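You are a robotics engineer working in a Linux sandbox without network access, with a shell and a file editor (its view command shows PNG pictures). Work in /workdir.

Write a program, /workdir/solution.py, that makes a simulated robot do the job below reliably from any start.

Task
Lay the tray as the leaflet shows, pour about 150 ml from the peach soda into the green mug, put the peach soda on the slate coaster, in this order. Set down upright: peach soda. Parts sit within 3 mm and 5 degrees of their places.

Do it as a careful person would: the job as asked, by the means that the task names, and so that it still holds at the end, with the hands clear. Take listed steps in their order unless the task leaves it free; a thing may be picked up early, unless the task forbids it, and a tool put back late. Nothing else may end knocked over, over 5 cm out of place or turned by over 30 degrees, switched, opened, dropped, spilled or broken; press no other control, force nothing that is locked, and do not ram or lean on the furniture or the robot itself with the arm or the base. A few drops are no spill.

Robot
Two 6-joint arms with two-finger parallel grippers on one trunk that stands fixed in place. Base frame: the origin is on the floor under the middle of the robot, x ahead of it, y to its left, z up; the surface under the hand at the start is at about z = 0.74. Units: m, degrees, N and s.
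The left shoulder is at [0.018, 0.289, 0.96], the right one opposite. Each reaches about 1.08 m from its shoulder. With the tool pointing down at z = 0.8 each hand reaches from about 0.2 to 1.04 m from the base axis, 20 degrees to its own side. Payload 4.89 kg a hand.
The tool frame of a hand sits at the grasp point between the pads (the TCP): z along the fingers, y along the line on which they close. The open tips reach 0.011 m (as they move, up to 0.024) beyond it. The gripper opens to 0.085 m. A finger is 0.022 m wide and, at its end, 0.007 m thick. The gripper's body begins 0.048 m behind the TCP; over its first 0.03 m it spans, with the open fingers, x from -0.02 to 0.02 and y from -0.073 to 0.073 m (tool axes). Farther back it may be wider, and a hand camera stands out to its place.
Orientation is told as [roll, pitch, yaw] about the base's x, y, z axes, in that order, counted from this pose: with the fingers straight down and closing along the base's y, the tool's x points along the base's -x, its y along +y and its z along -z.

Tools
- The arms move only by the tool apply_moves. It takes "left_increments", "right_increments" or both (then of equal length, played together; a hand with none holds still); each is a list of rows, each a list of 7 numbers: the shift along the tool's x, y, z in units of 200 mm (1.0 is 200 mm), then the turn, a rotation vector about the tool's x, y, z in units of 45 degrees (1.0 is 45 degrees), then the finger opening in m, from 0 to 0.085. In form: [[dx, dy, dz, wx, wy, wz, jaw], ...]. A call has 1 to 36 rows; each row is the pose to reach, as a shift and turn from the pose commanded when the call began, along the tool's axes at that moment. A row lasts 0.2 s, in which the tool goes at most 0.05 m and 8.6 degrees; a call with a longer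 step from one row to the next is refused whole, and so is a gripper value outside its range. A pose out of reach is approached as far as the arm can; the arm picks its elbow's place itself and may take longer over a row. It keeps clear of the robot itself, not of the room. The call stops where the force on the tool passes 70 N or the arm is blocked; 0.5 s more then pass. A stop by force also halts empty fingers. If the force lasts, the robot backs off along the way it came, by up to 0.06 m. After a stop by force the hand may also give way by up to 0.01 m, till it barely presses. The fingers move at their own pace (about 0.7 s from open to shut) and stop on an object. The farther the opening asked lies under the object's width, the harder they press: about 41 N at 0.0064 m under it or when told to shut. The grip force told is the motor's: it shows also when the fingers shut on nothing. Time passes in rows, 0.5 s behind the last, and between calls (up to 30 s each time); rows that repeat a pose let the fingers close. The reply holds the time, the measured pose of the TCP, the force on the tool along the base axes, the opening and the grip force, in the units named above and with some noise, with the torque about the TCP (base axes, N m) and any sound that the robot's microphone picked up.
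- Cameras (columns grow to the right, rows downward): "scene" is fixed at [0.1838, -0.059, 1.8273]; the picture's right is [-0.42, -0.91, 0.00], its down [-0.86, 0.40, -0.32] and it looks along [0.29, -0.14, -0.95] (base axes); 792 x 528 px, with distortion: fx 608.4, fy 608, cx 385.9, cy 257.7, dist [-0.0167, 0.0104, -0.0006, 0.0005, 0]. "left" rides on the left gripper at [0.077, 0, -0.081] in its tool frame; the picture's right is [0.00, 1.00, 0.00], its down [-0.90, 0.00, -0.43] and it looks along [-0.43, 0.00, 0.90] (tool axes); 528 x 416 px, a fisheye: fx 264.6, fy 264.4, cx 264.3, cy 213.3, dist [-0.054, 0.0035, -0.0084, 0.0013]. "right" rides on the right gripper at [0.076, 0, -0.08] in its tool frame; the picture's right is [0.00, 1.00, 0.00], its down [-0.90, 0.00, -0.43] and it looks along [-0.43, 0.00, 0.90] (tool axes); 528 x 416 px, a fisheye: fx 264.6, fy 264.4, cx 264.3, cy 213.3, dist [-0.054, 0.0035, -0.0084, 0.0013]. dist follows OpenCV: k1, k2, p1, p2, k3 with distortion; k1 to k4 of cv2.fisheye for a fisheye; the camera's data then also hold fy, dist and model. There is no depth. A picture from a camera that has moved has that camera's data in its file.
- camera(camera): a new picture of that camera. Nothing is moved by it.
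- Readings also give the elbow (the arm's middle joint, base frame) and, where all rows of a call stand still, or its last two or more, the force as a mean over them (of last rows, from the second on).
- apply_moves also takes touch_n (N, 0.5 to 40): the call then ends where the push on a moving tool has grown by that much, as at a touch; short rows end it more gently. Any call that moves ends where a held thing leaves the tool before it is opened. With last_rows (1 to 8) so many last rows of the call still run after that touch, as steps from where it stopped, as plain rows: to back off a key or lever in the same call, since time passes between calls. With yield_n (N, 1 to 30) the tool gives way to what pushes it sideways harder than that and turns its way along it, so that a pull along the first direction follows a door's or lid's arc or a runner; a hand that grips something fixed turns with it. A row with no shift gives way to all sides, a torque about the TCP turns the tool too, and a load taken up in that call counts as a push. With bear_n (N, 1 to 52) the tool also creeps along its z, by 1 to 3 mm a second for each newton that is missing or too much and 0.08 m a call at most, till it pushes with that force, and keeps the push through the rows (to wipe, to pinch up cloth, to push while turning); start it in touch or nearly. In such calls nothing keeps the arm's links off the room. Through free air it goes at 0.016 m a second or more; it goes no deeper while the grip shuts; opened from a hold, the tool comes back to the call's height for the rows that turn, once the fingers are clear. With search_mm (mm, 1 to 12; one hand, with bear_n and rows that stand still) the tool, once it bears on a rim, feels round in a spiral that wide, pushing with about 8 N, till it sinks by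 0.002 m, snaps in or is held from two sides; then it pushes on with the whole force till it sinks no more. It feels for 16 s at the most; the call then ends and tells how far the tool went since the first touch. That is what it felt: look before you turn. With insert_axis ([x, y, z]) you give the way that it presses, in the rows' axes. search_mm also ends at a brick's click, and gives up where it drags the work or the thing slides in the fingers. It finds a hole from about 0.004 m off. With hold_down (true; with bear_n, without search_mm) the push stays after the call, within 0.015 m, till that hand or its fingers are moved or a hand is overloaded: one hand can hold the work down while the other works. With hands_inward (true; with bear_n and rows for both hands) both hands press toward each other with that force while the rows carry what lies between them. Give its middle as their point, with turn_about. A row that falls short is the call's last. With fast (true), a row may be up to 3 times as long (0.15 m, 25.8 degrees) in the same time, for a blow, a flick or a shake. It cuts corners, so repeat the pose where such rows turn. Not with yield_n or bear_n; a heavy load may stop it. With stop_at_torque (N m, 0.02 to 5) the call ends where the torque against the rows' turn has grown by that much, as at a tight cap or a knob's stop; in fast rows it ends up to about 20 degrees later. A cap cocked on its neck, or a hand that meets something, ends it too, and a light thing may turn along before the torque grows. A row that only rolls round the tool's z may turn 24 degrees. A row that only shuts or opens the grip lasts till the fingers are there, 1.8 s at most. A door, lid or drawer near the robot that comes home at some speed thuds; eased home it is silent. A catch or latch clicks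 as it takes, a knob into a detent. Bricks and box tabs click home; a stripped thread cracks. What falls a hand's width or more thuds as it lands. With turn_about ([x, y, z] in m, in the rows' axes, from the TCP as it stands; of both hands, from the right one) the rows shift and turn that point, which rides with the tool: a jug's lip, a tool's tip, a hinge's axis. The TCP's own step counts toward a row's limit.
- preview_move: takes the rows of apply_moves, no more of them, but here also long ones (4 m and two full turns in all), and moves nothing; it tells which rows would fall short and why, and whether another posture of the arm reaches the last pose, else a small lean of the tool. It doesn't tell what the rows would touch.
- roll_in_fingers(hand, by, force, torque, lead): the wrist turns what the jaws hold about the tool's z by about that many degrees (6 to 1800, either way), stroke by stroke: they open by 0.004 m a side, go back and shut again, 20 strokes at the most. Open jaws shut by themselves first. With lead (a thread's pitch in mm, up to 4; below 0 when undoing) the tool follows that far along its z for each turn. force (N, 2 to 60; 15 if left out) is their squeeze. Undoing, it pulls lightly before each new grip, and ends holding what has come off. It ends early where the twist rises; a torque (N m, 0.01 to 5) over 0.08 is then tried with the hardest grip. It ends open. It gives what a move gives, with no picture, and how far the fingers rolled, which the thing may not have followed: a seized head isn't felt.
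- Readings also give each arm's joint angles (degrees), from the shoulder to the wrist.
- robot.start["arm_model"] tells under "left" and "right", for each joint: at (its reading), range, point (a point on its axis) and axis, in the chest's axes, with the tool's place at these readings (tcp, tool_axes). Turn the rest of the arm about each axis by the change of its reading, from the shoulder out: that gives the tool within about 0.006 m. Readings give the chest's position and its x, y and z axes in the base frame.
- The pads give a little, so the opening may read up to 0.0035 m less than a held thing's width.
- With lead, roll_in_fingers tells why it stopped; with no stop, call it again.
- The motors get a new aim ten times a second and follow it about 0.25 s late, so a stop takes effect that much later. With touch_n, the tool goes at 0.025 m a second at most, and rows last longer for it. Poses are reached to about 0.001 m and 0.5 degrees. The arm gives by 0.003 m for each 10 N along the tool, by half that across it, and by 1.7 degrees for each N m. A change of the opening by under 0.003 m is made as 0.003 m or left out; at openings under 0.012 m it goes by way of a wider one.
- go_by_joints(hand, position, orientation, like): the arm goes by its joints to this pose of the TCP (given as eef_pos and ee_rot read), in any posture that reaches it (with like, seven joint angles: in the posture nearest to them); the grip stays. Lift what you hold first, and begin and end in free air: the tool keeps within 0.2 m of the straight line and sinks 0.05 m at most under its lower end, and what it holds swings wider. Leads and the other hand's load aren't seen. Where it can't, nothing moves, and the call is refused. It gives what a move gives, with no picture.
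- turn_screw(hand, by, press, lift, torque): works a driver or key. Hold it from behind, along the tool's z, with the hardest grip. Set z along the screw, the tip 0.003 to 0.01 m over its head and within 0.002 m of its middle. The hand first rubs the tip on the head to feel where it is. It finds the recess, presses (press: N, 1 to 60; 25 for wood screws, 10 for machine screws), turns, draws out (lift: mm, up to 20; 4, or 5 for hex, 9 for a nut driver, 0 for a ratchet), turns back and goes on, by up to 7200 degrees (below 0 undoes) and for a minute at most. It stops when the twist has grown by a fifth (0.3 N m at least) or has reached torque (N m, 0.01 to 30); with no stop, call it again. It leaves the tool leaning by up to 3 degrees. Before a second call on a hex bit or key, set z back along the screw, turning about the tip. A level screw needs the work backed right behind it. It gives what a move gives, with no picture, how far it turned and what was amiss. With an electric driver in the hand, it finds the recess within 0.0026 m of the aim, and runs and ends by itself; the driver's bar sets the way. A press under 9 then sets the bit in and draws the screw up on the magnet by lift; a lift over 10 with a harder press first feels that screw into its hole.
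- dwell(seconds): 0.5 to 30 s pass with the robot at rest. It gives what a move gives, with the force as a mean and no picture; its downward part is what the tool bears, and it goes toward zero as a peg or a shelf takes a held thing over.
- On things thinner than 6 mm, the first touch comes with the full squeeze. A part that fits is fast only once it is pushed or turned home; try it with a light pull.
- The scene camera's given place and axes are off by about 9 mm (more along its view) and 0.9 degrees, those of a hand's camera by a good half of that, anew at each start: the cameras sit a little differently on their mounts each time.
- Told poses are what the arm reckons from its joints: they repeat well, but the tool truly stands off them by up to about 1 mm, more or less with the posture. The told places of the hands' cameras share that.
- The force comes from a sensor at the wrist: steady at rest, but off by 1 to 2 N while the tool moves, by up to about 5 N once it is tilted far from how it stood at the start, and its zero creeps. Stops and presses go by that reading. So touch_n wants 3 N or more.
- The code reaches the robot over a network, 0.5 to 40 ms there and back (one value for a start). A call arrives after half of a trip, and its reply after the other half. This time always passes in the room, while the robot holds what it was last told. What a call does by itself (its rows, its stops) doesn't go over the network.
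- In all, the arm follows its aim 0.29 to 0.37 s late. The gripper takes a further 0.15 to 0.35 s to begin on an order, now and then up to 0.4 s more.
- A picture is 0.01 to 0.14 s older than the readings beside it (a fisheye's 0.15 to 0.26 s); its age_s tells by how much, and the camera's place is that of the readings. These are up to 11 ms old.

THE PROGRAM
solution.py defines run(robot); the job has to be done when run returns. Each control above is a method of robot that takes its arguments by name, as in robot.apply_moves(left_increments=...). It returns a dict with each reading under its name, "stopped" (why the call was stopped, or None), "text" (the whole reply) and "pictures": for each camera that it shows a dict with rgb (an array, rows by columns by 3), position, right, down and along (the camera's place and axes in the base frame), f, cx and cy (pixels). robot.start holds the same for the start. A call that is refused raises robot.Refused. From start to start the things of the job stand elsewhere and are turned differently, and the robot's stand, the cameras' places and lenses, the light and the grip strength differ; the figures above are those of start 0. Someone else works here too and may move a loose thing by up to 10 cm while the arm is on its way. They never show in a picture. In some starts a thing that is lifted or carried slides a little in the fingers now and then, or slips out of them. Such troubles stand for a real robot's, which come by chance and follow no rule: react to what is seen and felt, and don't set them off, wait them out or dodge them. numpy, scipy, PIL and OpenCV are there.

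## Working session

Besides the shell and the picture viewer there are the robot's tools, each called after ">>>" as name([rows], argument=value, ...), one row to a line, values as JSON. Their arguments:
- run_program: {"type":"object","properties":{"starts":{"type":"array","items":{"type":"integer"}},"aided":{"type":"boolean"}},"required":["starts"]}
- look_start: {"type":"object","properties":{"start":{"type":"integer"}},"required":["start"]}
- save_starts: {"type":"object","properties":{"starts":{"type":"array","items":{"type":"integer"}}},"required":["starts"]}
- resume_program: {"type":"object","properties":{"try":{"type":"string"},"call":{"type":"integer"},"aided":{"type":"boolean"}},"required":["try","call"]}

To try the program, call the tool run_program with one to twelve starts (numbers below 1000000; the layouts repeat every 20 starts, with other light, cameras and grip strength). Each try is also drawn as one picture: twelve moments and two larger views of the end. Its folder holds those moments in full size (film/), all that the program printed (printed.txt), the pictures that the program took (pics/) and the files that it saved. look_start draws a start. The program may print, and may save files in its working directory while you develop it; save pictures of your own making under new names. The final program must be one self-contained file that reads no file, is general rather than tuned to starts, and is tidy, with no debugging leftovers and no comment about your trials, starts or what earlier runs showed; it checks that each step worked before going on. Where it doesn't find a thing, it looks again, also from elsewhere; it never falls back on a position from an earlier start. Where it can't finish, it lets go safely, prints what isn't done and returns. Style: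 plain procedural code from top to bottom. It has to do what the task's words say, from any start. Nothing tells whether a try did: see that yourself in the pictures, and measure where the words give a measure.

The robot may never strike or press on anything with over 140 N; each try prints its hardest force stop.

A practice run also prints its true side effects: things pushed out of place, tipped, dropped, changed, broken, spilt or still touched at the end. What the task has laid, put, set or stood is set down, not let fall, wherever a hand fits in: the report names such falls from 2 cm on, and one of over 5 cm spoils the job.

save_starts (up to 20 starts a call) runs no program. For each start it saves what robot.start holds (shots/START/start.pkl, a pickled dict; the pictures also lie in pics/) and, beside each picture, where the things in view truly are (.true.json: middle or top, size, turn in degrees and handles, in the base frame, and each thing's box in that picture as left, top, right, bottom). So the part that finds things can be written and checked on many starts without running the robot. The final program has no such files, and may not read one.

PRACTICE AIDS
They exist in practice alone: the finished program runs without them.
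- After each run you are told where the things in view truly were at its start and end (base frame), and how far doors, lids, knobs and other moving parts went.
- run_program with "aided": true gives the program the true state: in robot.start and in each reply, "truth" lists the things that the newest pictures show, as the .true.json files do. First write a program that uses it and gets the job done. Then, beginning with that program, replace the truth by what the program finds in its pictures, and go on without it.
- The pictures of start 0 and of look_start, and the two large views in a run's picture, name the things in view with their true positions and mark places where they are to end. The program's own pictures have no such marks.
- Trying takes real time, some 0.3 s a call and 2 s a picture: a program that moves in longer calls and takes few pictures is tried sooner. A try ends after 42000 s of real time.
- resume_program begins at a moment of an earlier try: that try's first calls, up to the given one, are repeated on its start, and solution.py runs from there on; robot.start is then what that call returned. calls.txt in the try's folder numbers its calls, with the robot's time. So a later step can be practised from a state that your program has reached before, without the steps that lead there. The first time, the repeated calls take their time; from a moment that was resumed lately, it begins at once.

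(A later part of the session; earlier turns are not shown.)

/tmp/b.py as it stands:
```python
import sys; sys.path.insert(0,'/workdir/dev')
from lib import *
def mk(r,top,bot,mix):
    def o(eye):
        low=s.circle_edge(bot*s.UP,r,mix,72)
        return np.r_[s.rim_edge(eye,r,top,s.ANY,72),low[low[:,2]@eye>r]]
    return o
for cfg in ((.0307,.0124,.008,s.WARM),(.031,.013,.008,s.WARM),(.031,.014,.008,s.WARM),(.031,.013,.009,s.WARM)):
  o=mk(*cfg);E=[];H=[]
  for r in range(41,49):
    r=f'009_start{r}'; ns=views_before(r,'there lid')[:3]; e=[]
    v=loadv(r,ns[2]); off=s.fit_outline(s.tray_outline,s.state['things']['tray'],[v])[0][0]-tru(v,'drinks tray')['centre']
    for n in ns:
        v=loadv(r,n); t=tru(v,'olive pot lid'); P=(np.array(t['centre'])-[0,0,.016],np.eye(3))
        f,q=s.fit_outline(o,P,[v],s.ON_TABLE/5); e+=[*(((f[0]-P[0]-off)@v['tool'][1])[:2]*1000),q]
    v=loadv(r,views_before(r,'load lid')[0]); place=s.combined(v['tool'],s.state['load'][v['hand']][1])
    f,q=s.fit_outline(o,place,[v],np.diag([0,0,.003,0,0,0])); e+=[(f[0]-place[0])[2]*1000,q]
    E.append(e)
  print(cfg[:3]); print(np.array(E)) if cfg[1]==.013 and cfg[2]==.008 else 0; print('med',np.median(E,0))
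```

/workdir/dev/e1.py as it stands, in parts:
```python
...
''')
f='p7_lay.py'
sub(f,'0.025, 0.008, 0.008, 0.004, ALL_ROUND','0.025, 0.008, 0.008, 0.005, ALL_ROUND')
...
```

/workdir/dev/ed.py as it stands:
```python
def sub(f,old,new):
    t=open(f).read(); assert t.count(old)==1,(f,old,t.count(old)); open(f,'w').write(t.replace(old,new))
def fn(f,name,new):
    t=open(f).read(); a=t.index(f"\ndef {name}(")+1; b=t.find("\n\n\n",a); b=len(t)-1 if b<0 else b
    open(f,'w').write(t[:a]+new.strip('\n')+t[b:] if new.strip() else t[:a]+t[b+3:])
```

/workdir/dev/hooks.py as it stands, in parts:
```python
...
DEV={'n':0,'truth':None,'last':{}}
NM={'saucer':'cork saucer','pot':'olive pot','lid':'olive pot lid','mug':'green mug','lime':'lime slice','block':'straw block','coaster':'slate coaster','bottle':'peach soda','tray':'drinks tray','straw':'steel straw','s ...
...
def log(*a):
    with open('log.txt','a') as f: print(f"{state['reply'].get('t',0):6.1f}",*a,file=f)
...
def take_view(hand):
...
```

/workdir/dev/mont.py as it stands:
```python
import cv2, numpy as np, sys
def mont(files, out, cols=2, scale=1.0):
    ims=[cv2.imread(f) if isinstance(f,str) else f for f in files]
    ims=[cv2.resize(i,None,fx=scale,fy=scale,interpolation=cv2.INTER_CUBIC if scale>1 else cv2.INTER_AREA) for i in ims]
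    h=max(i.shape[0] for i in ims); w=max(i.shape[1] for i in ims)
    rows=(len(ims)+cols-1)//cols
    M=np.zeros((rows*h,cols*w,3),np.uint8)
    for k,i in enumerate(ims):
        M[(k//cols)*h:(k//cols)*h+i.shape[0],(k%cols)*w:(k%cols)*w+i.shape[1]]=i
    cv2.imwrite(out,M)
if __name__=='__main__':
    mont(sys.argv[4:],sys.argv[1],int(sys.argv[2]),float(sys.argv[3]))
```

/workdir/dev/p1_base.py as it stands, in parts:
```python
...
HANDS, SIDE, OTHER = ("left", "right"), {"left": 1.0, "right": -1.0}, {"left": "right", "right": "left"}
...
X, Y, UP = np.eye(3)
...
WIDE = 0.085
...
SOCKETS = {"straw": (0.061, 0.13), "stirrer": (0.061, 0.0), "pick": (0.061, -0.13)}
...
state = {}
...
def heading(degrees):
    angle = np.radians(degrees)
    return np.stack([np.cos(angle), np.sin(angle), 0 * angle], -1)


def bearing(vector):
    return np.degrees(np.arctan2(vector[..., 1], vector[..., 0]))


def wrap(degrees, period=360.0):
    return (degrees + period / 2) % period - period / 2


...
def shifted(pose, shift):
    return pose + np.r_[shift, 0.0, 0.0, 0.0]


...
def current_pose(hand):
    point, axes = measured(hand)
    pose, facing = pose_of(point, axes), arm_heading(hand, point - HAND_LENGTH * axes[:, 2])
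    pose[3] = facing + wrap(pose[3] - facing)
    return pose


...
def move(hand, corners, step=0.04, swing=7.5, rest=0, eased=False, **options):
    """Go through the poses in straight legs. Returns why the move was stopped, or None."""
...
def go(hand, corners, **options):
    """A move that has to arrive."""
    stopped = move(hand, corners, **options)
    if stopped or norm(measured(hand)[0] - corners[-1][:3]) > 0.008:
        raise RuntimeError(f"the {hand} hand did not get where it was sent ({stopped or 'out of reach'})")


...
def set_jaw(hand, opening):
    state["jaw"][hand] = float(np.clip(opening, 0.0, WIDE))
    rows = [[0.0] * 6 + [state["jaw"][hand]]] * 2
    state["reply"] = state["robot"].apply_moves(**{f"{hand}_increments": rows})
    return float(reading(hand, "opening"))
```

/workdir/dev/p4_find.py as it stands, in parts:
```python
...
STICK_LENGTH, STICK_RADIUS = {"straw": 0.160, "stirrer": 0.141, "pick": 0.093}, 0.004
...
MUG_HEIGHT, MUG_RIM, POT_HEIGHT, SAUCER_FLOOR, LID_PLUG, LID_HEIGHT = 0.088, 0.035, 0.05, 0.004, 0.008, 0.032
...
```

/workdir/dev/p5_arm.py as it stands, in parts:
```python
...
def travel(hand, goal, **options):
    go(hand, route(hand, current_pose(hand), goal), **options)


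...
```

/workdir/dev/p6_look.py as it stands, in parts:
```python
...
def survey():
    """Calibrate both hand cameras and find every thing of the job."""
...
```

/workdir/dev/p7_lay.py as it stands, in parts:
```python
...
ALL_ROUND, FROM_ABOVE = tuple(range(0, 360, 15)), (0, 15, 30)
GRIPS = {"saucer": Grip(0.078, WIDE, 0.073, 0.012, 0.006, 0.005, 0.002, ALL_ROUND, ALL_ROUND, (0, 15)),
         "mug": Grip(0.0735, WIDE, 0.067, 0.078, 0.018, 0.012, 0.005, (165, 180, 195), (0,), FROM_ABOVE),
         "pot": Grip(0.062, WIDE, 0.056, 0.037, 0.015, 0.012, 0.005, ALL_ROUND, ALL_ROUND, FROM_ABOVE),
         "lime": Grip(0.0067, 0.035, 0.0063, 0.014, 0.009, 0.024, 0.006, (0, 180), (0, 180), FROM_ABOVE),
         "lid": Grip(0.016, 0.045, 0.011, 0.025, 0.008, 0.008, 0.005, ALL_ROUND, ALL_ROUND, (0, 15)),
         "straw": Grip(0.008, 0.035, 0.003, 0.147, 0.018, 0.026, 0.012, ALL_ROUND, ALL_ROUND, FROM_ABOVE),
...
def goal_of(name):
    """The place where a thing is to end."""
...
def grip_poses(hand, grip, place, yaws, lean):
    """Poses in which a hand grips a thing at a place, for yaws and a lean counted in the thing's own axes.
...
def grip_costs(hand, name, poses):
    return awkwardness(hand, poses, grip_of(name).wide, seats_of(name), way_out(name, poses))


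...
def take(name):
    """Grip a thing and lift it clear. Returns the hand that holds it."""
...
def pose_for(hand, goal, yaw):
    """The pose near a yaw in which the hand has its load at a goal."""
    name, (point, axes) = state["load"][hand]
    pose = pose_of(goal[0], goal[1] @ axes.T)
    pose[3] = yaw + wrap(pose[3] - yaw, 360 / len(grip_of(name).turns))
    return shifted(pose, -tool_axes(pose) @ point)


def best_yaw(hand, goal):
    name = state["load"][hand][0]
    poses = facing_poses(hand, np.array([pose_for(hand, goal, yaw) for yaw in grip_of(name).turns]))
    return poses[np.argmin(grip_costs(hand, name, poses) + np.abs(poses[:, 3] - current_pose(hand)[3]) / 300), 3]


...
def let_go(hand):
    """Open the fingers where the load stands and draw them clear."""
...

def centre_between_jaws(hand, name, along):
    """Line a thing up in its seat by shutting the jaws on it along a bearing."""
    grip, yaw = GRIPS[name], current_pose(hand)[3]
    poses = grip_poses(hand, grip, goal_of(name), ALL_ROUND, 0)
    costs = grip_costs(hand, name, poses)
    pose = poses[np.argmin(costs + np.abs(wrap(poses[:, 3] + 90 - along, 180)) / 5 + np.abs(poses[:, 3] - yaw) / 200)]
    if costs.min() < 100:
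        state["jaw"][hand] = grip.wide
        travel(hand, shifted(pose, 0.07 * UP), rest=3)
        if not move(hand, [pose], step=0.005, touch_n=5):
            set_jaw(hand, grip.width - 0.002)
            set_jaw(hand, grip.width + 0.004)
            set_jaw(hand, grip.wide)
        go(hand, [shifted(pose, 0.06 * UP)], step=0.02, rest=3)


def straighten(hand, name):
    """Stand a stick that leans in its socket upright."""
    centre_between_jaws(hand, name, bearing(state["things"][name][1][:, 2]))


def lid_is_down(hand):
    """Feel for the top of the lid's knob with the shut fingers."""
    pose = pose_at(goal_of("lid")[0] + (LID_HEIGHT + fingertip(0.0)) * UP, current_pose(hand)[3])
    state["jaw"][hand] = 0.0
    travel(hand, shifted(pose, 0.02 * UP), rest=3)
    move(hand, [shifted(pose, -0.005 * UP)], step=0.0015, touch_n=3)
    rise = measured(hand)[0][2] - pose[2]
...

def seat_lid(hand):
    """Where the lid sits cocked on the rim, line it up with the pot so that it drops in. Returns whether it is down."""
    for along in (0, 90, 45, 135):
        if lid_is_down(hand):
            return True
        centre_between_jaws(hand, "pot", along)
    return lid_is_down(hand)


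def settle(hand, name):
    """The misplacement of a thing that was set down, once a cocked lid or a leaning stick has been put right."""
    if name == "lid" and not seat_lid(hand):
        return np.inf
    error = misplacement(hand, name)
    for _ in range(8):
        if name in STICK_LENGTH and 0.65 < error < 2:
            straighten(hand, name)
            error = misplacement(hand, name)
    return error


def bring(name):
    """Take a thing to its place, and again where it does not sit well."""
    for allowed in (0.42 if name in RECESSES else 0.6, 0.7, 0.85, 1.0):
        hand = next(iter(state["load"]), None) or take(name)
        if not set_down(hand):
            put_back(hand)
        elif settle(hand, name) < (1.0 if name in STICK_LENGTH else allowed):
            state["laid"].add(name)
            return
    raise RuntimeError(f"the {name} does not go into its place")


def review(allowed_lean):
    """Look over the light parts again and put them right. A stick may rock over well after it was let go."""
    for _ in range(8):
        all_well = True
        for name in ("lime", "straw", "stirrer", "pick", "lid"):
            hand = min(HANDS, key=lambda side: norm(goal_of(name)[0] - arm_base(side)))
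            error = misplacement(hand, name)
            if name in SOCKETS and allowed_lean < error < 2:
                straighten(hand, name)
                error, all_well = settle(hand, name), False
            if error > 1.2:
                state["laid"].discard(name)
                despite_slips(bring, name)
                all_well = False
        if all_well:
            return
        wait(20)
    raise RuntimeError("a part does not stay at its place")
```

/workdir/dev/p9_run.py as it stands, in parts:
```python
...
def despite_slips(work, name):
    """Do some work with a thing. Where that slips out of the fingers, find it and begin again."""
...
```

```bash
cd /workdir; for f in runs/*/log.txt; do grep -B6 "left the tool" $f | grep -E "SLID|left the tool|jaw" | cut -c1-110 | sed "s|^|$(dirname $f | cut -c6-) |"; done | head -90; grep -l slipped runs/*/printed.txt | while read f; do echo $f $(grep slipped $f | cut -c1-20 | tr '\n' ' '); done | grep -v -E "014|017|018"
```

```text
009_start44  280.9   jaw left 10.0 14.9 N 16.4
009_start44  284.9   move left off [ 84.4 128.6  20.1] F [0.3 0.2 0.7]  !!heard: thud stopped in row 10 (left hand): the h
013_start51  195.4   jaw right 11.0 15.6 N 18.7
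013_start51  197.8 !!SLID lid [ -7.  -37.1 108.6] ttilt 0
013_start51  197.8   move right off [-102.  -352.6   20.5] F [0.  0.2 1.1]  !!stopped in row 4 (right hand): the held thin
013_start51  197.8 !!FAILED lid the right hand did not get where it was sent (stopped in row 4 (right hand): the held thin
014_start60  128.8   jaw left 56.0 61.6 N 20.4
014_start60  133.4 !!SLID pot [ -76.8 -145.6   70.1] ttilt 0
014_start60  133.4 !!FAILED pot the left hand did not get where it was sent (the held thing left the tool)
014_start60  158.4   jaw left 6.3 6.8 N 3.3
014_start60  164.7 !!SLID lime [ 32.2 133.7 146.8] ttilt 90
014_start60  164.7 !!FAILED lime the left hand did not get where it was sent (the held thing left the tool)
014_start60  191.7   jaw left 3.0 8.0 N 29.1
014_start60  196.5 !!SLID straw [ 31.9 -24.8 136.5] ttilt 90
014_start60  196.5 !!FAILED straw the left hand did not get where it was sent (the held thing left the tool)
014_start60  217.9   jaw left 13.0 17.6 N 18.9
014_start60  224.3 !!SLID stirrer [-38.6 -30.7 176.6] ttilt 77
014_start60  224.3 !!FAILED stirrer the left hand did not get where it was sent (the held thing left the tool)
014_start60  256.1   jaw right 10.0 14.8 N 20.6
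014_start60  260.6 !!SLID pick [-20.8 101.2  79.7] ttilt 0
014_start60  260.6 !!FAILED pick the right hand did not get where it was sent (the held thing left the tool)
014_start61   76.9   jaw left 73.0 77.9 N 19.7
014_start61   81.5 !!SLID right saucer [-60.7 -36.2  76.3] ttilt 0
014_start61   81.5 !!FAILED right saucer the left hand did not get where it was sent (the held thing left the tool)
014_start61  129.1   jaw left 6.3 6.9 N 4.2
014_start61  136.7 !!SLID lime [ 46.7  76.  120.6] ttilt 15
014_start61  136.7 !!FAILED lime the left hand did not get where it was sent (the held thing left the tool)
014_start61  159.0   jaw left 3.0 7.6 N 19.3
014_start61  163.4 !!SLID straw [ 19.7  -4.2 138.1] ttilt 96
014_start61  163.4 !!FAILED straw the left hand did not get where it was sent (the held thing left the tool)
014_start61  184.3   jaw left 13.0 17.5 N 19.1
014_start61  191.3 !!SLID stirrer [ -3.5 -92.2 115. ] ttilt 88
014_start61  191.3 !!FAILED stirrer the left hand did not get where it was sent (the held thing left the tool)
014_start61  214.3   jaw left 10.0 14.9 N 19.0
014_start61  220.0 !!SLID pick [ 79.   42.5 128.5] ttilt 87
014_start61  220.0 !!FAILED pick the left hand did not get where it was sent (the held thing left the tool)
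014_start62   82.9   jaw left 73.0 78.1 N 25.4
014_start62   87.6 !!SLID right saucer [-50.6 -88.3  59. ] ttilt 0
014_start62   87.6 !!FAILED right saucer the left hand did not get where it was sent (the held thing left the tool)
014_start62  138.7   jaw left 6.3 6.8 N 2.6
014_start62  143.7 !!SLID lime [ 37.9  77.  166.9] ttilt 90
014_start62  143.7 !!FAILED lime the left hand did not get where it was sent (the held thing left the tool)
014_start62  165.6   jaw left 3.0 8.0 N 30.9
014_start62  170.0 !!SLID straw [-74.4  82.5  80.5] ttilt 0
014_start62  170.0 !!FAILED straw the left hand did not get where it was sent (the held thing left the tool)
014_start62  190.0   jaw left 13.0 17.7 N 21.5
014_start62  196.2 !!SLID stirrer [ 39.9  -8.9 166.3] ttilt 95
014_start62  196.2 !!FAILED stirrer the left hand did not get where it was sent (the held thing left the tool)
014_start62  227.4   jaw left 10.0 14.8 N 22.2
014_start62  232.0 !!SLID pick [-62.3 -37.5 126. ] ttilt 87
014_start62  232.0 !!FAILED pick the left hand did not get where it was sent (the held thing left the tool)
014_start63   78.3   jaw left 73.0 78.1 N 23.2
014_start63   83.5 !!SLID right saucer [ 38.8 -87.8  48.3] ttilt 22
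014_start63   83.5 !!FAILED right saucer the left hand did not get where it was sent (the held thing left the tool)
014_start63  108.9   jaw left 67.0 72.8 N 31.3
014_start63  110.4   move left off [ 0.2 -0.6  0.9] F [ 0.2  0.1 -0.5]  !!stopped in row 3 (left hand): the held thing lef
014_start63  110.4 !!FAILED mug the left hand did not get where it was sent (stopped in row 3 (left hand): the held thing 
014_start63  134.9   jaw left 3.0 7.6 N 33.3
014_start63  140.3 !!SLID straw [ 43.3  66.6 124.5] ttilt 77
014_start63  140.3 !!FAILED straw the left hand did not get where it was sent (the held thing left the tool)
014_start63  161.6   jaw left 13.0 17.7 N 19.0
014_start63  167.9 !!SLID stirrer [ 64.6   1.4 147. ] ttilt 90
014_start63  167.9 !!FAILED stirrer the left hand did not get where it was sent (the held thing left the tool)
014_start63  189.8   jaw left 10.0 14.8 N 22.6
014_start63  196.0 !!SLID pick [-50.    3.4  91.6] ttilt 68
014_start63  196.0 !!FAILED pick the left hand did not get where it was sent (the held thing left the tool)
014_start64  177.2   jaw left 6.3 6.8 N 3.9
014_start64  183.9 !!SLID lime [ 44.2  94.7 146.5] ttilt 0
014_start64  183.9 !!FAILED lime the left hand did not get where it was sent (the held thing left the tool)
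014_start64  213.8   jaw right 11.0 16.0 N 19.0
014_start64  218.8 !!SLID lid [  46.8 -113.9  108.3] ttilt 0
014_start64  218.8 !!FAILED lid the right hand did not get where it was sent (the held thing left the tool)
014_start64  248.0   jaw left 3.0 8.1 N 17.8
014_start64  252.6 !!SLID straw [-55.1  56.6 142.1] ttilt 90
014_start64  252.6 !!FAILED straw the left hand did not get where it was sent (the held thing left the tool)
014_start64  275.8   jaw left 13.0 17.5 N 18.7
014_start64  281.7 !!SLID stirrer [ 14.4 -27.1 117. ] ttilt 88
014_start64  281.7 !!FAILED stirrer the left hand did not get where it was sent (the held thing left the tool)
014_start64  304.3   jaw left 10.0 14.8 N 18.3
014_start64  310.1 !!SLID pick [49.6 23.6 96.8] ttilt 95
014_start64  310.1 !!FAILED pick the left hand did not get where it was sent (the held thing left the tool)
014_start65  168.8   jaw left 13.7 14.0 N 0.0
014_start65  170.3   jaw left 6.3 6.9 N 2.7
014_start65  175.5 !!SLID lime [ 51.9 128.7 164.3] ttilt 90
014_start65  175.5 !!FAILED lime the left hand did not get where it was sent (the held thing left the tool)
014_start65  203.7   jaw right 11.0 16.0 N 18.7
014_start65  208.6 !!SLID lid [-47.6 -89.9 108.2] ttilt 0
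014_start65  208.6 !!FAILED lid the right hand did not get where it was sent (the held thing left the tool)
014_start65  238.8   jaw left 3.0 7.6 N 33.8
014_start65  243.4 !!SLID straw [ 1.7 91.7 80. ] ttilt 0
runs/016_start72/printed.txt The right saucer sli
runs/016_start76/printed.txt The left saucer slip
runs/019_start201/printed.txt The mug slipped out
runs/019_start202/printed.txt The mug slipped out
runs/019_start207/printed.txt The lid slipped out The lid slipped out
runs/020_start208/printed.txt The left saucer slip
```

```bash
cd /workdir; cat dev/dropper.py dev/x10.py dev/dry.py dev/lib.py dev/build.sh; for f in runs/*/log.txt; do grep -h "SLID" $f | awk '{print $3, $4}' | sed 's/\[.*//' ; done | sort | uniq -c
```

```text
# ======== dev: let things fall on purpose during the carry
import os
RNG=np.random.default_rng(int.from_bytes(os.urandom(4),'little'))
class Dropper:
    def __init__(s,r): s.r=r; s.start=r.start; s.Refused=r.Refused
    def __getattr__(s,k): return getattr(s.r,k)
    def apply_moves(s,**k):
        for hand,(name,_) in state['load'].items():
            rows=k.get(hand+'_increments')
            if rows and DEV.get('carry') and name in DEV['drop']:
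                DEV['drop'].remove(name); n=int(RNG.integers(0,max(len(rows)-5,1))); rows=[list(r) for r in rows[:n+4]]
                for r in rows[n:]: r[6]=min(r[6]+0.025,WIDE)
                log('!!DROPPING',name,n)
                r=s.r.apply_moves(**{hand+'_increments':rows}); r=dict(s.r.dwell(seconds=1.0)); r['stopped']='the held thing left the tool'; return r
        return s.r.apply_moves(**k)
wrapped('route',lambda *a:DEV.update(carry=True))
wrapped('move',lambda *a,**k:DEV.update(carry=False))
_run2=run
def run(robot):
    DEV['drop']=DROPS(); print('drops',DEV['drop']); _run2(Dropper(robot))

def DROPS(): return ['straw','stirrer','pick']
_ds=despite_slips
def despite_slips(work,name):
    try: _ds(work,name)
    except RuntimeError as e:
        if name not in SOCKETS: raise
        log('!!FAILED',name,e); print('FAILED',name,e); DEV['failed']=1
        for hand in list(state['load']): put_back(hand)
_rv=review
def review(a):
    if not DEV.get('failed'): _rv(a)
wrapped('lay_in_the_open',before=lambda n:log('!!lay in the open',n))
def pour(hand,yaw,empty,tilt,poured): return tilt
def ml_in_mug(view,empty): return 150.0
import glob,pickle,sys,types,os
import numpy as np, cv2
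np.set_printoptions(suppress=True,precision=2,linewidth=220)
s=types.ModuleType('s')
exec(compile(''.join(open(f).read() for f in sorted(glob.glob('/workdir/dev/p[0-9]_*.py'))),'sol','exec'),s.__dict__)
s.state.update(mount={h:np.zeros(6) for h in s.HANDS},things={},pose={},jaw={})
def load(f):
    d=pickle.load(open(f,'rb'))
    if 'picture' not in d:
        r=dict(d['reading']); h='right' if any(k in f for k in('trayR','sau','pot','lid','bot')) else 'left'
        A=np.array([d['right'],d['down'],d['along']]).T@np.linalg.inv(np.array([[0,1,0],[-.9026,0,-.4305],[-.4305,0,.9026]]).T)
        r.update({h+'_eef_pos':d['position']-A@[.077,0,-.081],h+'_ee_rot':s.Rotation.from_matrix(A@s.FINGERS_DOWN).as_euler('xyz',degrees=True),h+'_opening':.085})
        d={'hand':h,'picture':d,'reply':r,'truth':r.get('truth')}
    s.state['reply']=d['reply']; v=s.make_view(d['hand'],d['picture']); v['truth']=d['truth']; v['d']=d; return v
def truths(views):
    T={}
    for v in views:
        for t in v['truth'] or []:
            if 'centre' in t: T[(t['name'],round(t['centre'][1],1) if 'saucer' in t['name'] else 0)]=t
    return list(T.values())
def bgr(v,k=150): return np.clip(v['image'][...,::-1]*k,0,255).astype(np.uint8).copy()
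def draw(v,curves,centre,half=60,k=5,gain=1.6):
    u=s.project(v,centre).astype(int); x0,y0=max(u[0]-half,0),max(u[1]-half,0)
    im=cv2.resize(cv2.convertScaleAbs(v['d']['picture']['rgb'][y0:y0+2*half,x0:x0+2*half,::-1],alpha=gain),None,fx=k,fy=k,interpolation=cv2.INTER_CUBIC)
    for P,col in curves:
        for p in (s.project(v,P)-[x0,y0]+0.5)*k: cv2.circle(im,(int(p[0]),int(p[1])),1+(k>3),col,-1)
    return im
def mount0():
    c=pickle.load(open('/workdir/dev/cal0.pkl','rb')); s.state['mount']={'left':np.array(c[0])[:6],'right':np.array(c[1])[:6]}
def outline_pts(v,outline,place): return place[0]+outline((s.camera_pose(v)[0]-place[0])@place[1])[:,0]@place[1].T
from mont import mont
def loadv(run,n):
    d=pickle.load(open(f'/workdir/runs/{run}/v{n}.pkl','rb')); s.state.update(d['state']); return load(f'/workdir/runs/{run}/v{n}.pkl')
def views_before(run,pat):
    import re
    out=[];n=None
    for l in open(f'/workdir/runs/{run}/log.txt'):
        m=re.search(r'view v(\d+)',l)
        if m: n=int(m.group(1))
        elif re.search(pat,l) and n not in out: out.append(n)
    return out
def tru(v,name): return [t for t in v['truth'] if t['name']==name and 'centre' in t][0]
def drops(pat='014_*'):
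    import re
    for d in sorted(glob.glob('/workdir/runs/'+pat)):
        for l in open(d+'/log.txt'):
            m=re.search(r'view v(\d+)',l)
            if m: n=int(m.group(1))
            if '!!FAILED' in l: name=re.search(r'FAILED (\w+ saucer|\w+)',l).group(1)
            if '!!lies' in l: yield d.split('/')[-1],n,name,eval(l.split('!!lies')[1])
def parts(hand,poses):
    _, end, knuckle, wrist, facing = s.arm_joints(hand, poses)
    out = end - s.arm_base(hand)
    fold = s.SIDE[hand] * (s.tool_axes(poses)[:, :, 2] * s.heading(facing + 90)).sum(1)
    return np.array([s.norm(out),(out * s.heading(facing)).sum(1),np.minimum(wrist[:, 0], knuckle[:, 0]),fold,poses[:, 3] - facing]).T
def loadpic(run,stem,ref,opening=.085):
    """view from an unhooked run's picture; ref = a view of the same hand from a hooked run of the same start"""
    import json
    c=json.load(open(f'/workdir/runs/{run}/pics/{stem}.json')); c['rgb']=cv2.imread(f'/workdir/runs/{run}/pics/{stem}.png')[...,::-1].copy(); h=ref['hand']
    s.state['reply']=dict(ref['d']['reply']); v=s.make_view(h,c); v['tool']=s.combined(v['told'],s.relative(ref['told'],ref['tool'])); v['opening']=opening; v['d']={'picture':c}; return v
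#!/bin/sh
# build.sh            -> final solution.py;  build.sh a.py b.py -> with these dev files appended
cd /workdir/dev; cat p[0-9]_*.py "$@" > ../solution.py; python3 -m py_compile ../solution.py && wc -l ../solution.py
     14 bottle 
      3 left saucer
      7 lid 
      9 lime 
      4 mug 
     40 pick 
      4 pot 
      5 right saucer
     39 stirrer 
     40 straw 
```

```bash
cd /workdir/dev; cat > x12.py <<'EOF'

def truly(name):
    t=[t for t in DEV['truth'] if t['name']==NM[name] and 'centre' in t][0]; return np.array(t['centre'])*1000,t['tilt']
def cock(name):
    h=take('lid'); yaw=best_yaw(h,goal_of('lid')); pose=shifted(pose_for(h,goal_of('lid'),yaw),DEV['off'])
    travel(h,shifted(pose,0.03*UP),rest=3); move(h,[shifted(pose,0.013*UP)],step=0.004); move(h,[shifted(pose,-0.004*UP)],step=0.002,touch_n=4)
    let_go(h); state['things']['lid']=goal_of('lid'); take_view(h); log('RESULT before',DEV['off']*1000,truly('lid'),truly('pot'))
    e=settle(h,'lid'); take_view(h); log('RESULT after',e,truly('lid'),truly('pot'))
def run(robot):
    state.clear()
    state.update(robot=robot, reply=robot.start, things={}, load={}, width={}, taken={}, laid=set(),
                 jaw=dict.fromkeys(HANDS, WIDE), mount={hand: np.zeros(6) for hand in HANDS})
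    survey()
    for n in ('right saucer','pot'): despite_slips(bring,n)
    R=np.random.default_rng(int(state['things']['mug'][0][0]*1e6))
    for e in (3,3.5,4.5,6):
        DEV['off']=e/1000*heading(R.uniform(0,360)); despite_slips(cock,'lid')
EOF
./build.sh hooks.py x12.py
```

```text
1875 ../solution.py
```

>>> run_program(starts=[120,121,122,123], aided=true)

```text
start 120: the program ran to its end; ended at 522 s after 270 calls; force stops 0; side effects: none; picture: runs/024_start120/film.png
truly, at the start (base frame, m): cork saucer middle [0.383, -0.147, 0.748], turned 12.0 degrees; cork saucer middle [0.43, -0.349, 0.748], turned -68.0 degrees; green mug middle [0.414, 0.201, 0.784], turned 110.0 degrees; lime slice middle [0.415, 0.322, 0.78], turned 10.0 degrees; olive pot middle [0.54, -0.303, 0.765], turned 19.0 degrees; olive pot lid middle [0.404, -0.49, 0.756], turned 7.0 degrees; steel straw middle [0.547, 0.196, 0.826], turned -102.0 degrees; stirrer middle [0.567, 0.294, 0.816], turned -102.0 degrees; olive pick middle [0.557, 0.245, 0.792], turned -102.0 degrees; peach soda middle [0.587, -0.585, 0.847], turned -112.0 degrees; slate coaster top [0.573, -0.443, 0.748], turned 87.0 degrees; straw block middle [0.557, 0.245, 0.758], turned -102.0 degrees; drinks tray middle [0.54, -0.05, 0.76], turned -90.0 degrees; slate coaster middle [0.573, -0.443, 0.744], turned 87.0 degrees; garnish dish middle [0.45, 0.329, 0.76], turned -80.0 degrees
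truly, at the end (base frame, m): cork saucer middle [0.383, -0.147, 0.748], turned 12.0 degrees; cork saucer middle [0.523, -0.122, 0.757], turned -22.0 degrees; green mug middle [0.414, 0.201, 0.784], turned 110.0 degrees; lime slice middle [0.415, 0.322, 0.78], turned 10.0 degrees; olive pot middle [0.522, -0.123, 0.778], turned 33.0 degrees; olive pot lid middle [0.523, -0.123, 0.815], turned 69.0 degrees; steel straw middle [0.547, 0.196, 0.826], turned -102.0 degrees; stirrer middle [0.567, 0.294, 0.816], turned -102.0 degrees; olive pick middle [0.557, 0.245, 0.792], turned -102.0 degrees; peach soda middle [0.587, -0.585, 0.847], turned -112.0 degrees; slate coaster top [0.573, -0.443, 0.748], turned 87.0 degrees; drinks tray middle [0.54, -0.05, 0.76], turned -90.0 degrees; leaflet middle [0.884, -0.111, 0.873], turned -82.0 degrees; slate coaster middle [0.573, -0.443, 0.744], turned 87.0 degrees; straw block middle [0.557, 0.245, 0.758], turned -102.0 degrees

start 121: the program ran to its end; ended at 462 s after 227 calls; force stops 0; side effects: none; picture: runs/024_start121/film.png
truly, at the start (base frame, m): cork saucer middle [0.432, 0.07, 0.748], turned -115.0 degrees; cork saucer middle [0.701, -0.287, 0.748], turned -147.0 degrees; green mug middle [0.544, 0.219, 0.784], turned 95.0 degrees; lime slice middle [0.612, 0.369, 0.78], turned -2.0 degrees; olive pot middle [0.464, -0.138, 0.765], turned 138.0 degrees; olive pot lid middle [0.565, -0.297, 0.756], turned -97.0 degrees; steel straw middle [0.667, 0.171, 0.826], turned -110.0 degrees; stirrer middle [0.7, 0.265, 0.816], turned -110.0 degrees; olive pick middle [0.683, 0.218, 0.792], turned -110.0 degrees; peach soda middle [0.536, -0.417, 0.847], turned -114.0 degrees;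 slate coaster top [0.71, -0.457, 0.748], turned -108.0 degrees; straw block middle [0.683, 0.218, 0.758], turned -110.0 degrees; drinks tray middle [0.64, -0.05, 0.76], turned -90.0 degrees
truly, at the end (base frame, m): cork saucer middle [0.432, 0.07, 0.748], turned -115.0 degrees; cork saucer middle [0.622, -0.121, 0.757], turned -119.0 degrees; green mug middle [0.544, 0.219, 0.784], turned 95.0 degrees; olive pot middle [0.622, -0.122, 0.778], turned 148.0 degrees; olive pot lid middle [0.624, -0.122, 0.815], turned -88.0 degrees; steel straw middle [0.667, 0.171, 0.826], turned -110.0 degrees; stirrer middle [0.7, 0.265, 0.816], turned -110.0 degrees; olive pick middle [0.683, 0.218, 0.792], turned -110.0 degrees; peach soda middle [0.536, -0.417, 0.847], turned -114.0 degrees; slate coaster top [0.71, -0.457, 0.748], turned -108.0 degrees; drinks tray middle [0.64, -0.05, 0.76], turned -90.0 degrees; leaflet middle [0.888, -0.093, 0.873], turned -89.0 degrees; straw block middle [0.683, 0.218, 0.758], turned -110.0 degrees; slate coaster middle [0.71, -0.457, 0.744], turned -108.0 degrees

start 122: the program ran to its end; ended at 503 s after 262 calls; force stops 0; side effects: none; picture: runs/024_start122/film.png
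truly, at the start (base frame, m): cork saucer middle [0.46, 0.135, 0.748], turned -133.0 degrees; cork saucer middle [0.611, -0.23, 0.748], turned -87.0 degrees; green mug middle [0.658, 0.373, 0.784], turned 87.0 degrees; lime slice middle [0.478, 0.399, 0.78], turned 19.0 degrees; olive pot middle [0.481, -0.151, 0.765], turned 143.0 degrees; olive pot lid middle [0.822, -0.21, 0.756], turned 114.0 degrees; steel straw middle [0.776, 0.261, 0.826], turned -89.0 degrees; stirrer middle [0.774, 0.361, 0.816], turned -89.0 degrees; olive pick middle [0.775, 0.311, 0.792], turned -89.0 degrees; peach soda middle [0.643, -0.406, 0.847], turned -75.0 degrees; slate coaster top [0.759, -0.333, 0.748], turned -89.0 degrees; garnish dish middle [0.511, 0.411, 0.76], turned -71.0 degrees; straw block middle [0.775, 0.311, 0.758], turned -89.0 degrees; slate coaster middle [0.759, -0.333, 0.744], turned -89.0 degrees; bottle cap middle [0.555, -0.461, 0.748], turned -149.0 degrees; drinks tray middle [0.64, 0.05, 0.76], turned -90.0 degrees
truly, at the end (base frame, m): cork saucer middle [0.46, 0.135, 0.748], turned -133.0 degrees; cork saucer middle [0.622, -0.023, 0.757], turned -72.0 degrees; green mug middle [0.658, 0.373, 0.784], turned 87.0 degrees; lime slice middle [0.478, 0.399, 0.78], turned 19.0 degrees; olive pot middle [0.623, -0.023, 0.778], turned 160.0 degrees; olive pot lid middle [0.623, -0.024, 0.815], turned 104.0 degrees; steel straw middle [0.776, 0.261, 0.826], turned -89.0 degrees; stirrer middle [0.774, 0.361, 0.816], turned -89.0 degrees; olive pick middle [0.775, 0.311, 0.792], turned -89.0 degrees; peach soda middle [0.643, -0.406, 0.847], turned -75.0 degrees; slate coaster top [0.759, -0.333, 0.748], turned -89.0 degrees; drinks tray middle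 [0.64, 0.05, 0.76], turned -90.0 degrees; leaflet middle [0.928, 0.068, 0.873], turned -86.0 degrees; slate coaster middle [0.759, -0.333, 0.744], turned -89.0 degrees; straw block middle [0.775, 0.311, 0.758], turned -89.0 degrees
The lid slipped out of the fingers.

start 123: the program ran to its end; ended at 480 s after 234 calls; force stops 0; side effects: none; picture: runs/024_start123/film.png
truly, at the start (base frame, m): cork saucer middle [0.661, 0.379, 0.748], turned 157.0 degrees; cork saucer middle [0.558, -0.194, 0.748], turned 91.0 degrees; green mug middle [0.849, 0.557, 0.784], turned 51.0 degrees; lime slice middle [0.495, 0.41, 0.78], turned -14.0 degrees; olive pot middle [0.657, -0.127, 0.765], turned 159.0 degrees; olive pot lid middle [0.823, -0.182, 0.756], turned -144.0 degrees; steel straw middle [0.793, 0.339, 0.826], turned -105.0 degrees; stirrer middle [0.819, 0.435, 0.816], turned -105.0 degrees; olive pick middle [0.806, 0.387, 0.792], turned -105.0 degrees; peach soda middle [0.561, -0.349, 0.847], turned -162.0 degrees; slate coaster top [0.679, -0.312, 0.748], turned 6.0 degrees
truly, at the end (base frame, m): cork saucer middle [0.661, 0.379, 0.748], turned 157.0 degrees; cork saucer middle [0.674, 0.027, 0.757], turned 76.0 degrees; green mug middle [0.849, 0.557, 0.784], turned 51.0 degrees; lime slice middle [0.495, 0.41, 0.78], turned -14.0 degrees; olive pot middle [0.675, 0.028, 0.778], turned -153.0 degrees; olive pot lid middle [0.674, 0.027, 0.815], turned -120.0 degrees; steel straw middle [0.793, 0.339, 0.826], turned -105.0 degrees; stirrer middle [0.819, 0.435, 0.816], turned -105.0 degrees; olive pick middle [0.806, 0.387, 0.792], turned -105.0 degrees; peach soda middle [0.561, -0.349, 0.847], turned -162.0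 degrees; slate coaster top [0.679, -0.312, 0.748], turned 6.0 degrees; drinks tray middle [0.69, 0.1, 0.76], turned -90.0 degrees; leaflet middle [0.999, 0.148, 0.873], turned -98.0 degrees; slate coaster middle [0.679, -0.312, 0.744], turned 6.0 degrees; straw block middle [0.806, 0.387, 0.758], turned -105.0 degrees; garnish dish middle [0.53, 0.402, 0.76], turned -104.0 degrees
```

```bash
cd /workdir; for r in 120 121 122 123; do echo == $r; grep -E "RESULT|COCKED|lid down|jaw .* (60.0)" runs/024_start$r/log.txt | sed 's/array//g; s/ | err.*ttilt/ ttilt/' | cut -c1-120; done | head -90
```

```text
== 120
 125.6 RESULT before [-0.9 -2.9  0. ] (([ 522., -124.,  811.]), 0) (([ 522., -124.,  778.]), 0)
 134.5   lid down [ 523.4 -121.9  811.2] tilt 0.0 yaw -0.0 ttilt 0
 134.5 RESULT after 0.8021050480020465 (([ 522., -124.,  811.]), 0) (([ 522., -124.,  778.]), 0)
 153.4 RESULT before [-3.5  0.6  0. ] (([ 521., -124.,  816.]), 11) (([ 522., -124.,  778.]), 0)
 161.7 !!LID COCKED [ 523.  -123.3  811.2] tilt 0.0 yaw -0.3 ttilt 11
 170.7   jaw right 60.0 60.9 N 2.5
 183.7 !!LID COCKED [ 523.  -123.3  811.2] tilt 0.0 yaw -0.3 ttilt 13
 192.9   jaw right 60.0 61.6 N 3.4
 205.5 !!LID COCKED [ 523.  -123.3  811.2] tilt 0.0 yaw -0.3 ttilt 13
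 213.5   jaw right 60.0 60.9 N 1.8
 226.3 !!LID COCKED [ 523.  -123.3  811.2] tilt 0.0 yaw -0.3 ttilt 13
 235.6   jaw right 60.0 61.2 N 2.2
 248.0 !!LID COCKED [ 523.  -123.3  811.2] tilt 0.0 yaw -0.3 ttilt 13
 248.0 RESULT after inf (([ 522., -122.,  815.]), 13) (([ 523., -123.,  778.]), 0)
 291.5 RESULT before [ 1.6 -4.2  0. ] (([ 523., -124.,  815.]), 13) (([ 522., -123.,  778.]), 0)
 299.7 !!LID COCKED [ 523.  -123.3  811.2] tilt 0.0 yaw -0.3 ttilt 12
 308.5   jaw right 60.0 61.2 N 2.2
 321.1 !!LID COCKED [ 523.  -123.3  811.2] tilt 0.0 yaw -0.3 ttilt 11
 330.3   jaw right 60.0 61.6 N 3.4
 342.8 !!LID COCKED [ 523.  -123.3  811.2] tilt 0.0 yaw -0.3 ttilt 13
 350.8   jaw right 60.0 61.9 N 5.1
 363.4 !!LID COCKED [ 523.  -123.3  811.2] tilt 0.0 yaw -0.3 ttilt 15
 372.5   jaw right 60.0 62.3 N 5.1
 384.8 !!LID COCKED [ 523.  -123.3  811.2] tilt 0.0 yaw -0.3 ttilt 15
 384.8 RESULT after inf (([ 522., -124.,  815.]), 15) (([ 522., -122.,  778.]), 0)
 428.4 RESULT before [6.  0.3 0. ] (([ 524., -121.,  815.]), 16) (([ 522., -122.,  778.]), 0)
 436.8 !!LID COCKED [ 523.  -123.3  811.2] tilt 0.0 yaw -0.3 ttilt 16
 445.2   jaw right 60.0 61.9 N 4.5
 458.1 !!LID COCKED [ 523.  -123.3  811.2] tilt 0.0 yaw -0.3 ttilt 15
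 467.1   jaw right 60.0 61.2 N 1.6
 479.6 !!LID COCKED [ 523.  -123.3  811.2] tilt 0.0 yaw -0.3 ttilt 15
 487.6   jaw right 60.0 61.6 N 3.1
 500.2 !!LID COCKED [ 523.  -123.3  811.2] tilt 0.0 yaw -0.3 ttilt 15
 509.0   jaw right 60.0 60.9 N 2.3
 521.7 !!LID COCKED [ 523.  -123.3  811.2] tilt 0.0 yaw -0.3 ttilt 15
 521.7 RESULT after inf (([ 523., -123.,  815.]), 15) (([ 522., -123.,  778.]), 0)
== 121
 118.6 RESULT before [ 2.7 -1.3  0. ] (([ 628., -125.,  811.]), 0) (([ 628., -125.,  778.]), 0)
 128.1   lid down [ 623.1 -121.7  811.4] tilt 0.0 yaw 0.0 ttilt 0
 128.1 RESULT after 1.6407421075130548 (([ 628., -125.,  811.]), 0) (([ 628., -125.,  778.]), 0)
 159.0 RESULT before [-1.2 -3.3  0. ] (([ 626., -125.,  816.]), 17) (([ 628., -125.,  778.]), 0)
 167.9 !!LID COCKED [ 623.  -121.5  811.5] tilt 0.0 yaw 0.0 ttilt 13
 177.4   jaw right 60.0 61.6 N 18.0
 191.4 !!LID COCKED [ 623.  -121.5  811.5] tilt 0.0 yaw 0.0 ttilt 13
 200.9   jaw right 60.0 61.6 N 17.4
 214.6 !!LID COCKED [ 623.  -121.5  811.5] tilt 0.0 yaw 0.0 ttilt 13
 222.9   jaw right 60.0 61.6 N 17.1
 236.8 !!LID COCKED [ 623.  -121.5  811.5] tilt 0.0 yaw 0.0 ttilt 13
 247.2   jaw right 60.0 61.6 N 17.6
 261.0 !!LID COCKED [ 623.  -121.5  811.5] tilt 0.0 yaw 0.0 ttilt 13
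 261.0 RESULT after inf (([ 622., -121.,  815.]), 13) (([ 624., -122.,  778.]), 0)
 305.6 RESULT before [ 3.4 -2.9  0. ] (([ 626., -123.,  815.]), 11) (([ 624., -123.,  778.]), 0)
 314.4 !!LID COCKED [ 623.  -121.5  811.5] tilt 0.0 yaw 0.0 ttilt 0
 323.6   jaw right 60.0 61.2 N 3.1
 337.9   lid down [ 623.  -121.5  811.5] tilt 0.0 yaw 0.0 ttilt 0
 337.9 RESULT after 0.7358729777277686 (([ 622., -123.,  811.]), 0) (([ 622., -123.,  778.]), 0)
 360.9 RESULT before [ 5.8 -1.5  0. ] (([ 624., -123.,  815.]), 13) (([ 622., -123.,  778.]), 0)
 369.8 !!LID COCKED [ 622.9 -122.4  811.2] tilt 0.0 yaw -0.0 ttilt 13
 380.0   jaw right 60.0 62.0 N 17.9
 393.4 !!LID COCKED [ 622.9 -122.4  811.2] tilt 0.0 yaw -0.0 ttilt 13
 403.1   jaw right 60.0 61.2 N 2.8
 416.9 !!LID COCKED [ 622.9 -122.4  811.2] tilt 0.0 yaw -0.0 ttilt 13
 425.0   jaw right 60.0 62.5 N 6.3
 438.8 !!LID COCKED [ 622.9 -122.4  811.2] tilt 0.0 yaw -0.0 ttilt 13
 448.1   jaw right 60.0 62.0 N 6.0
 461.7 !!LID COCKED [ 622.9 -122.4  811.2] tilt 0.0 yaw -0.0 ttilt 13
 461.7 RESULT after inf (([ 624., -122.,  815.]), 13) (([ 622., -122.,  778.]), 0)
== 122
 157.7 RESULT before [3.  0.2 0. ] (([626., -22., 815.]), 12) (([625., -22., 778.]), 0)
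 166.3 !!LID COCKED [623.8 -22.2 811.7] tilt 0.0 yaw 0.1 ttilt 12
 174.8   jaw right 60.0 61.9 N 18.1
 187.8 !!LID COCKED [623.8 -22.2 811.7] tilt 0.0 yaw 0.1 ttilt 12
 197.3   jaw right 60.0 61.9 N 18.8
 210.0 !!LID COCKED [623.8 -22.2 811.7] tilt 0.0 yaw 0.1 ttilt 12
 217.9   jaw right 60.0 62.4 N 18.4
 230.8 !!LID COCKED [623.8 -22.2 811.7] tilt 0.0 yaw 0.1 ttilt 11
 240.1   jaw right 60.0 61.9 N 17.9
 253.7   lid down [623.8 -22.2 811.7] tilt 0.0 yaw 0.1 ttilt 0
 253.7 RESULT after 0.6093639723111217 (([622., -22., 811.]), 0) (([623., -22., 778.]), 0)
 283.0 RESULT before [-0.5  3.5  0. ] (([623., -21., 815.]), 10) (([623., -22., 778.]), 0)
 291.4 !!LID COCKED [623.8 -22.3 811.5] tilt 0.0 yaw 0.1 ttilt 9
 299.7   jaw left 60.0 61.9 N 18.8
 313.8   lid down [623.8 -22.3 811.5] tilt 0.0 yaw 0.1 ttilt 0
 313.8 RESULT after 0.44890070280003563 (([623., -22., 811.]), 0) (([623., -22., 778.]), 0)
 333.7 RESULT before [-4.1 -1.9  0. ] (([622., -23., 815.]), 14) (([623., -22., 778.]), 0)
 342.1 !!LID COCKED [623.8 -23.5 811.3] tilt 0.0 yaw -0.1 ttilt 14
 350.8   jaw left 60.0 61.9 N 18.7
 364.4 !!LID COCKED [623.8 -23.5 811.3] tilt 0.0 yaw -0.1 ttilt 11
 373.7   jaw left 60.0 61.9 N 18.4
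```

```bash
cd /workdir/dev; cat ed.py; python3 - <<'EOF'
from ed import *
fn('p7_lay.py','centre_between_jaws','''def centre_between_jaws(hand, name, along, higher=0.0):
    """Line a thing up in its seat by shutting the jaws on it along a bearing."""
    grip, yaw = GRIPS[name], current_pose(hand)[3]
    poses = grip_poses(hand, grip._replace(height=grip.height + higher), goal_of(name), ALL_ROUND, 0)
    costs = grip_costs(hand, name, poses)
    pose = poses[np.argmin(costs + np.abs(wrap(poses[:, 3] + 90 - along, 180)) / 5 + np.abs(poses[:, 3] - yaw) / 200)]
    if costs.min() < 100:
        state["jaw"][hand] = grip.wide
        travel(hand, shifted(pose, 0.07 * UP), rest=3)
        if not move(hand, [pose], step=0.005, touch_n=5):
            set_jaw(hand, grip.width - 0.002)
            set_jaw(hand, grip.width + 0.004)
            set_jaw(hand, grip.wide)
        go(hand, [shifted(pose, 0.06 * UP)], step=0.02, rest=3)
''')
fn('p7_lay.py','straighten','''def straighten(hand, name):
    """Stand a stick that leans in its socket upright, or centre the lid along with the pot under it."""
    things = state["things"]
    if name in STICK_LENGTH:
        centre_between_jaws(hand, name, bearing(things[name][1][:, 2]))
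        return
    for along in (0, 90):
        centre_between_jaws(hand, "pot", along)
    for part in ("pot", "lid"):
        things[part] = goal_of(part)
''')
fn('p7_lay.py','seat_lid','''def seat_lid(hand):
    """Where the lid sits cocked on the rim, pinch its knob upright so that it drops in. Returns whether it is down."""
    for along in (0, 90, 45, 135, 0, 90):
        if lid_is_down(hand):
            return True
        centre_between_jaws(hand, "lid", along, LID_PLUG)
    return lid_is_down(hand)
''')
sub('p7_lay.py','''        if name in STICK_LENGTH and 0.65 < error < 2:''','''        if name in ("lid", *STICK_LENGTH) and 0.65 < error < 2:''')
sub('p7_lay.py','''            if name in SOCKETS and allowed_lean < error < 2:''','''            if name != "lime" and allowed < error < 2:''')
sub('p7_lay.py','def review(allowed_lean):','def review(allowed):')
sub('p7_lay.py','''< (1.0 if name in STICK_LENGTH else allowed):''','''< (1.0 if name in ("lid", *STICK_LENGTH) else allowed):''')
EOF
./build.sh hooks.py x12.py
```

```text
def sub(f,old,new):
    t=open(f).read(); assert t.count(old)==1,(f,old,t.count(old)); open(f,'w').write(t.replace(old,new))
def fn(f,name,new):
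    t=open(f).read(); a=t.index(f"\ndef {name}(")+1; b=t.find("\n\n\n",a); b=len(t)-1 if b<0 else b
    open(f,'w').write(t[:a]+new.strip('\n')+t[b:] if new.strip() else t[:a]+t[b+3:])
1882 ../solution.py
```

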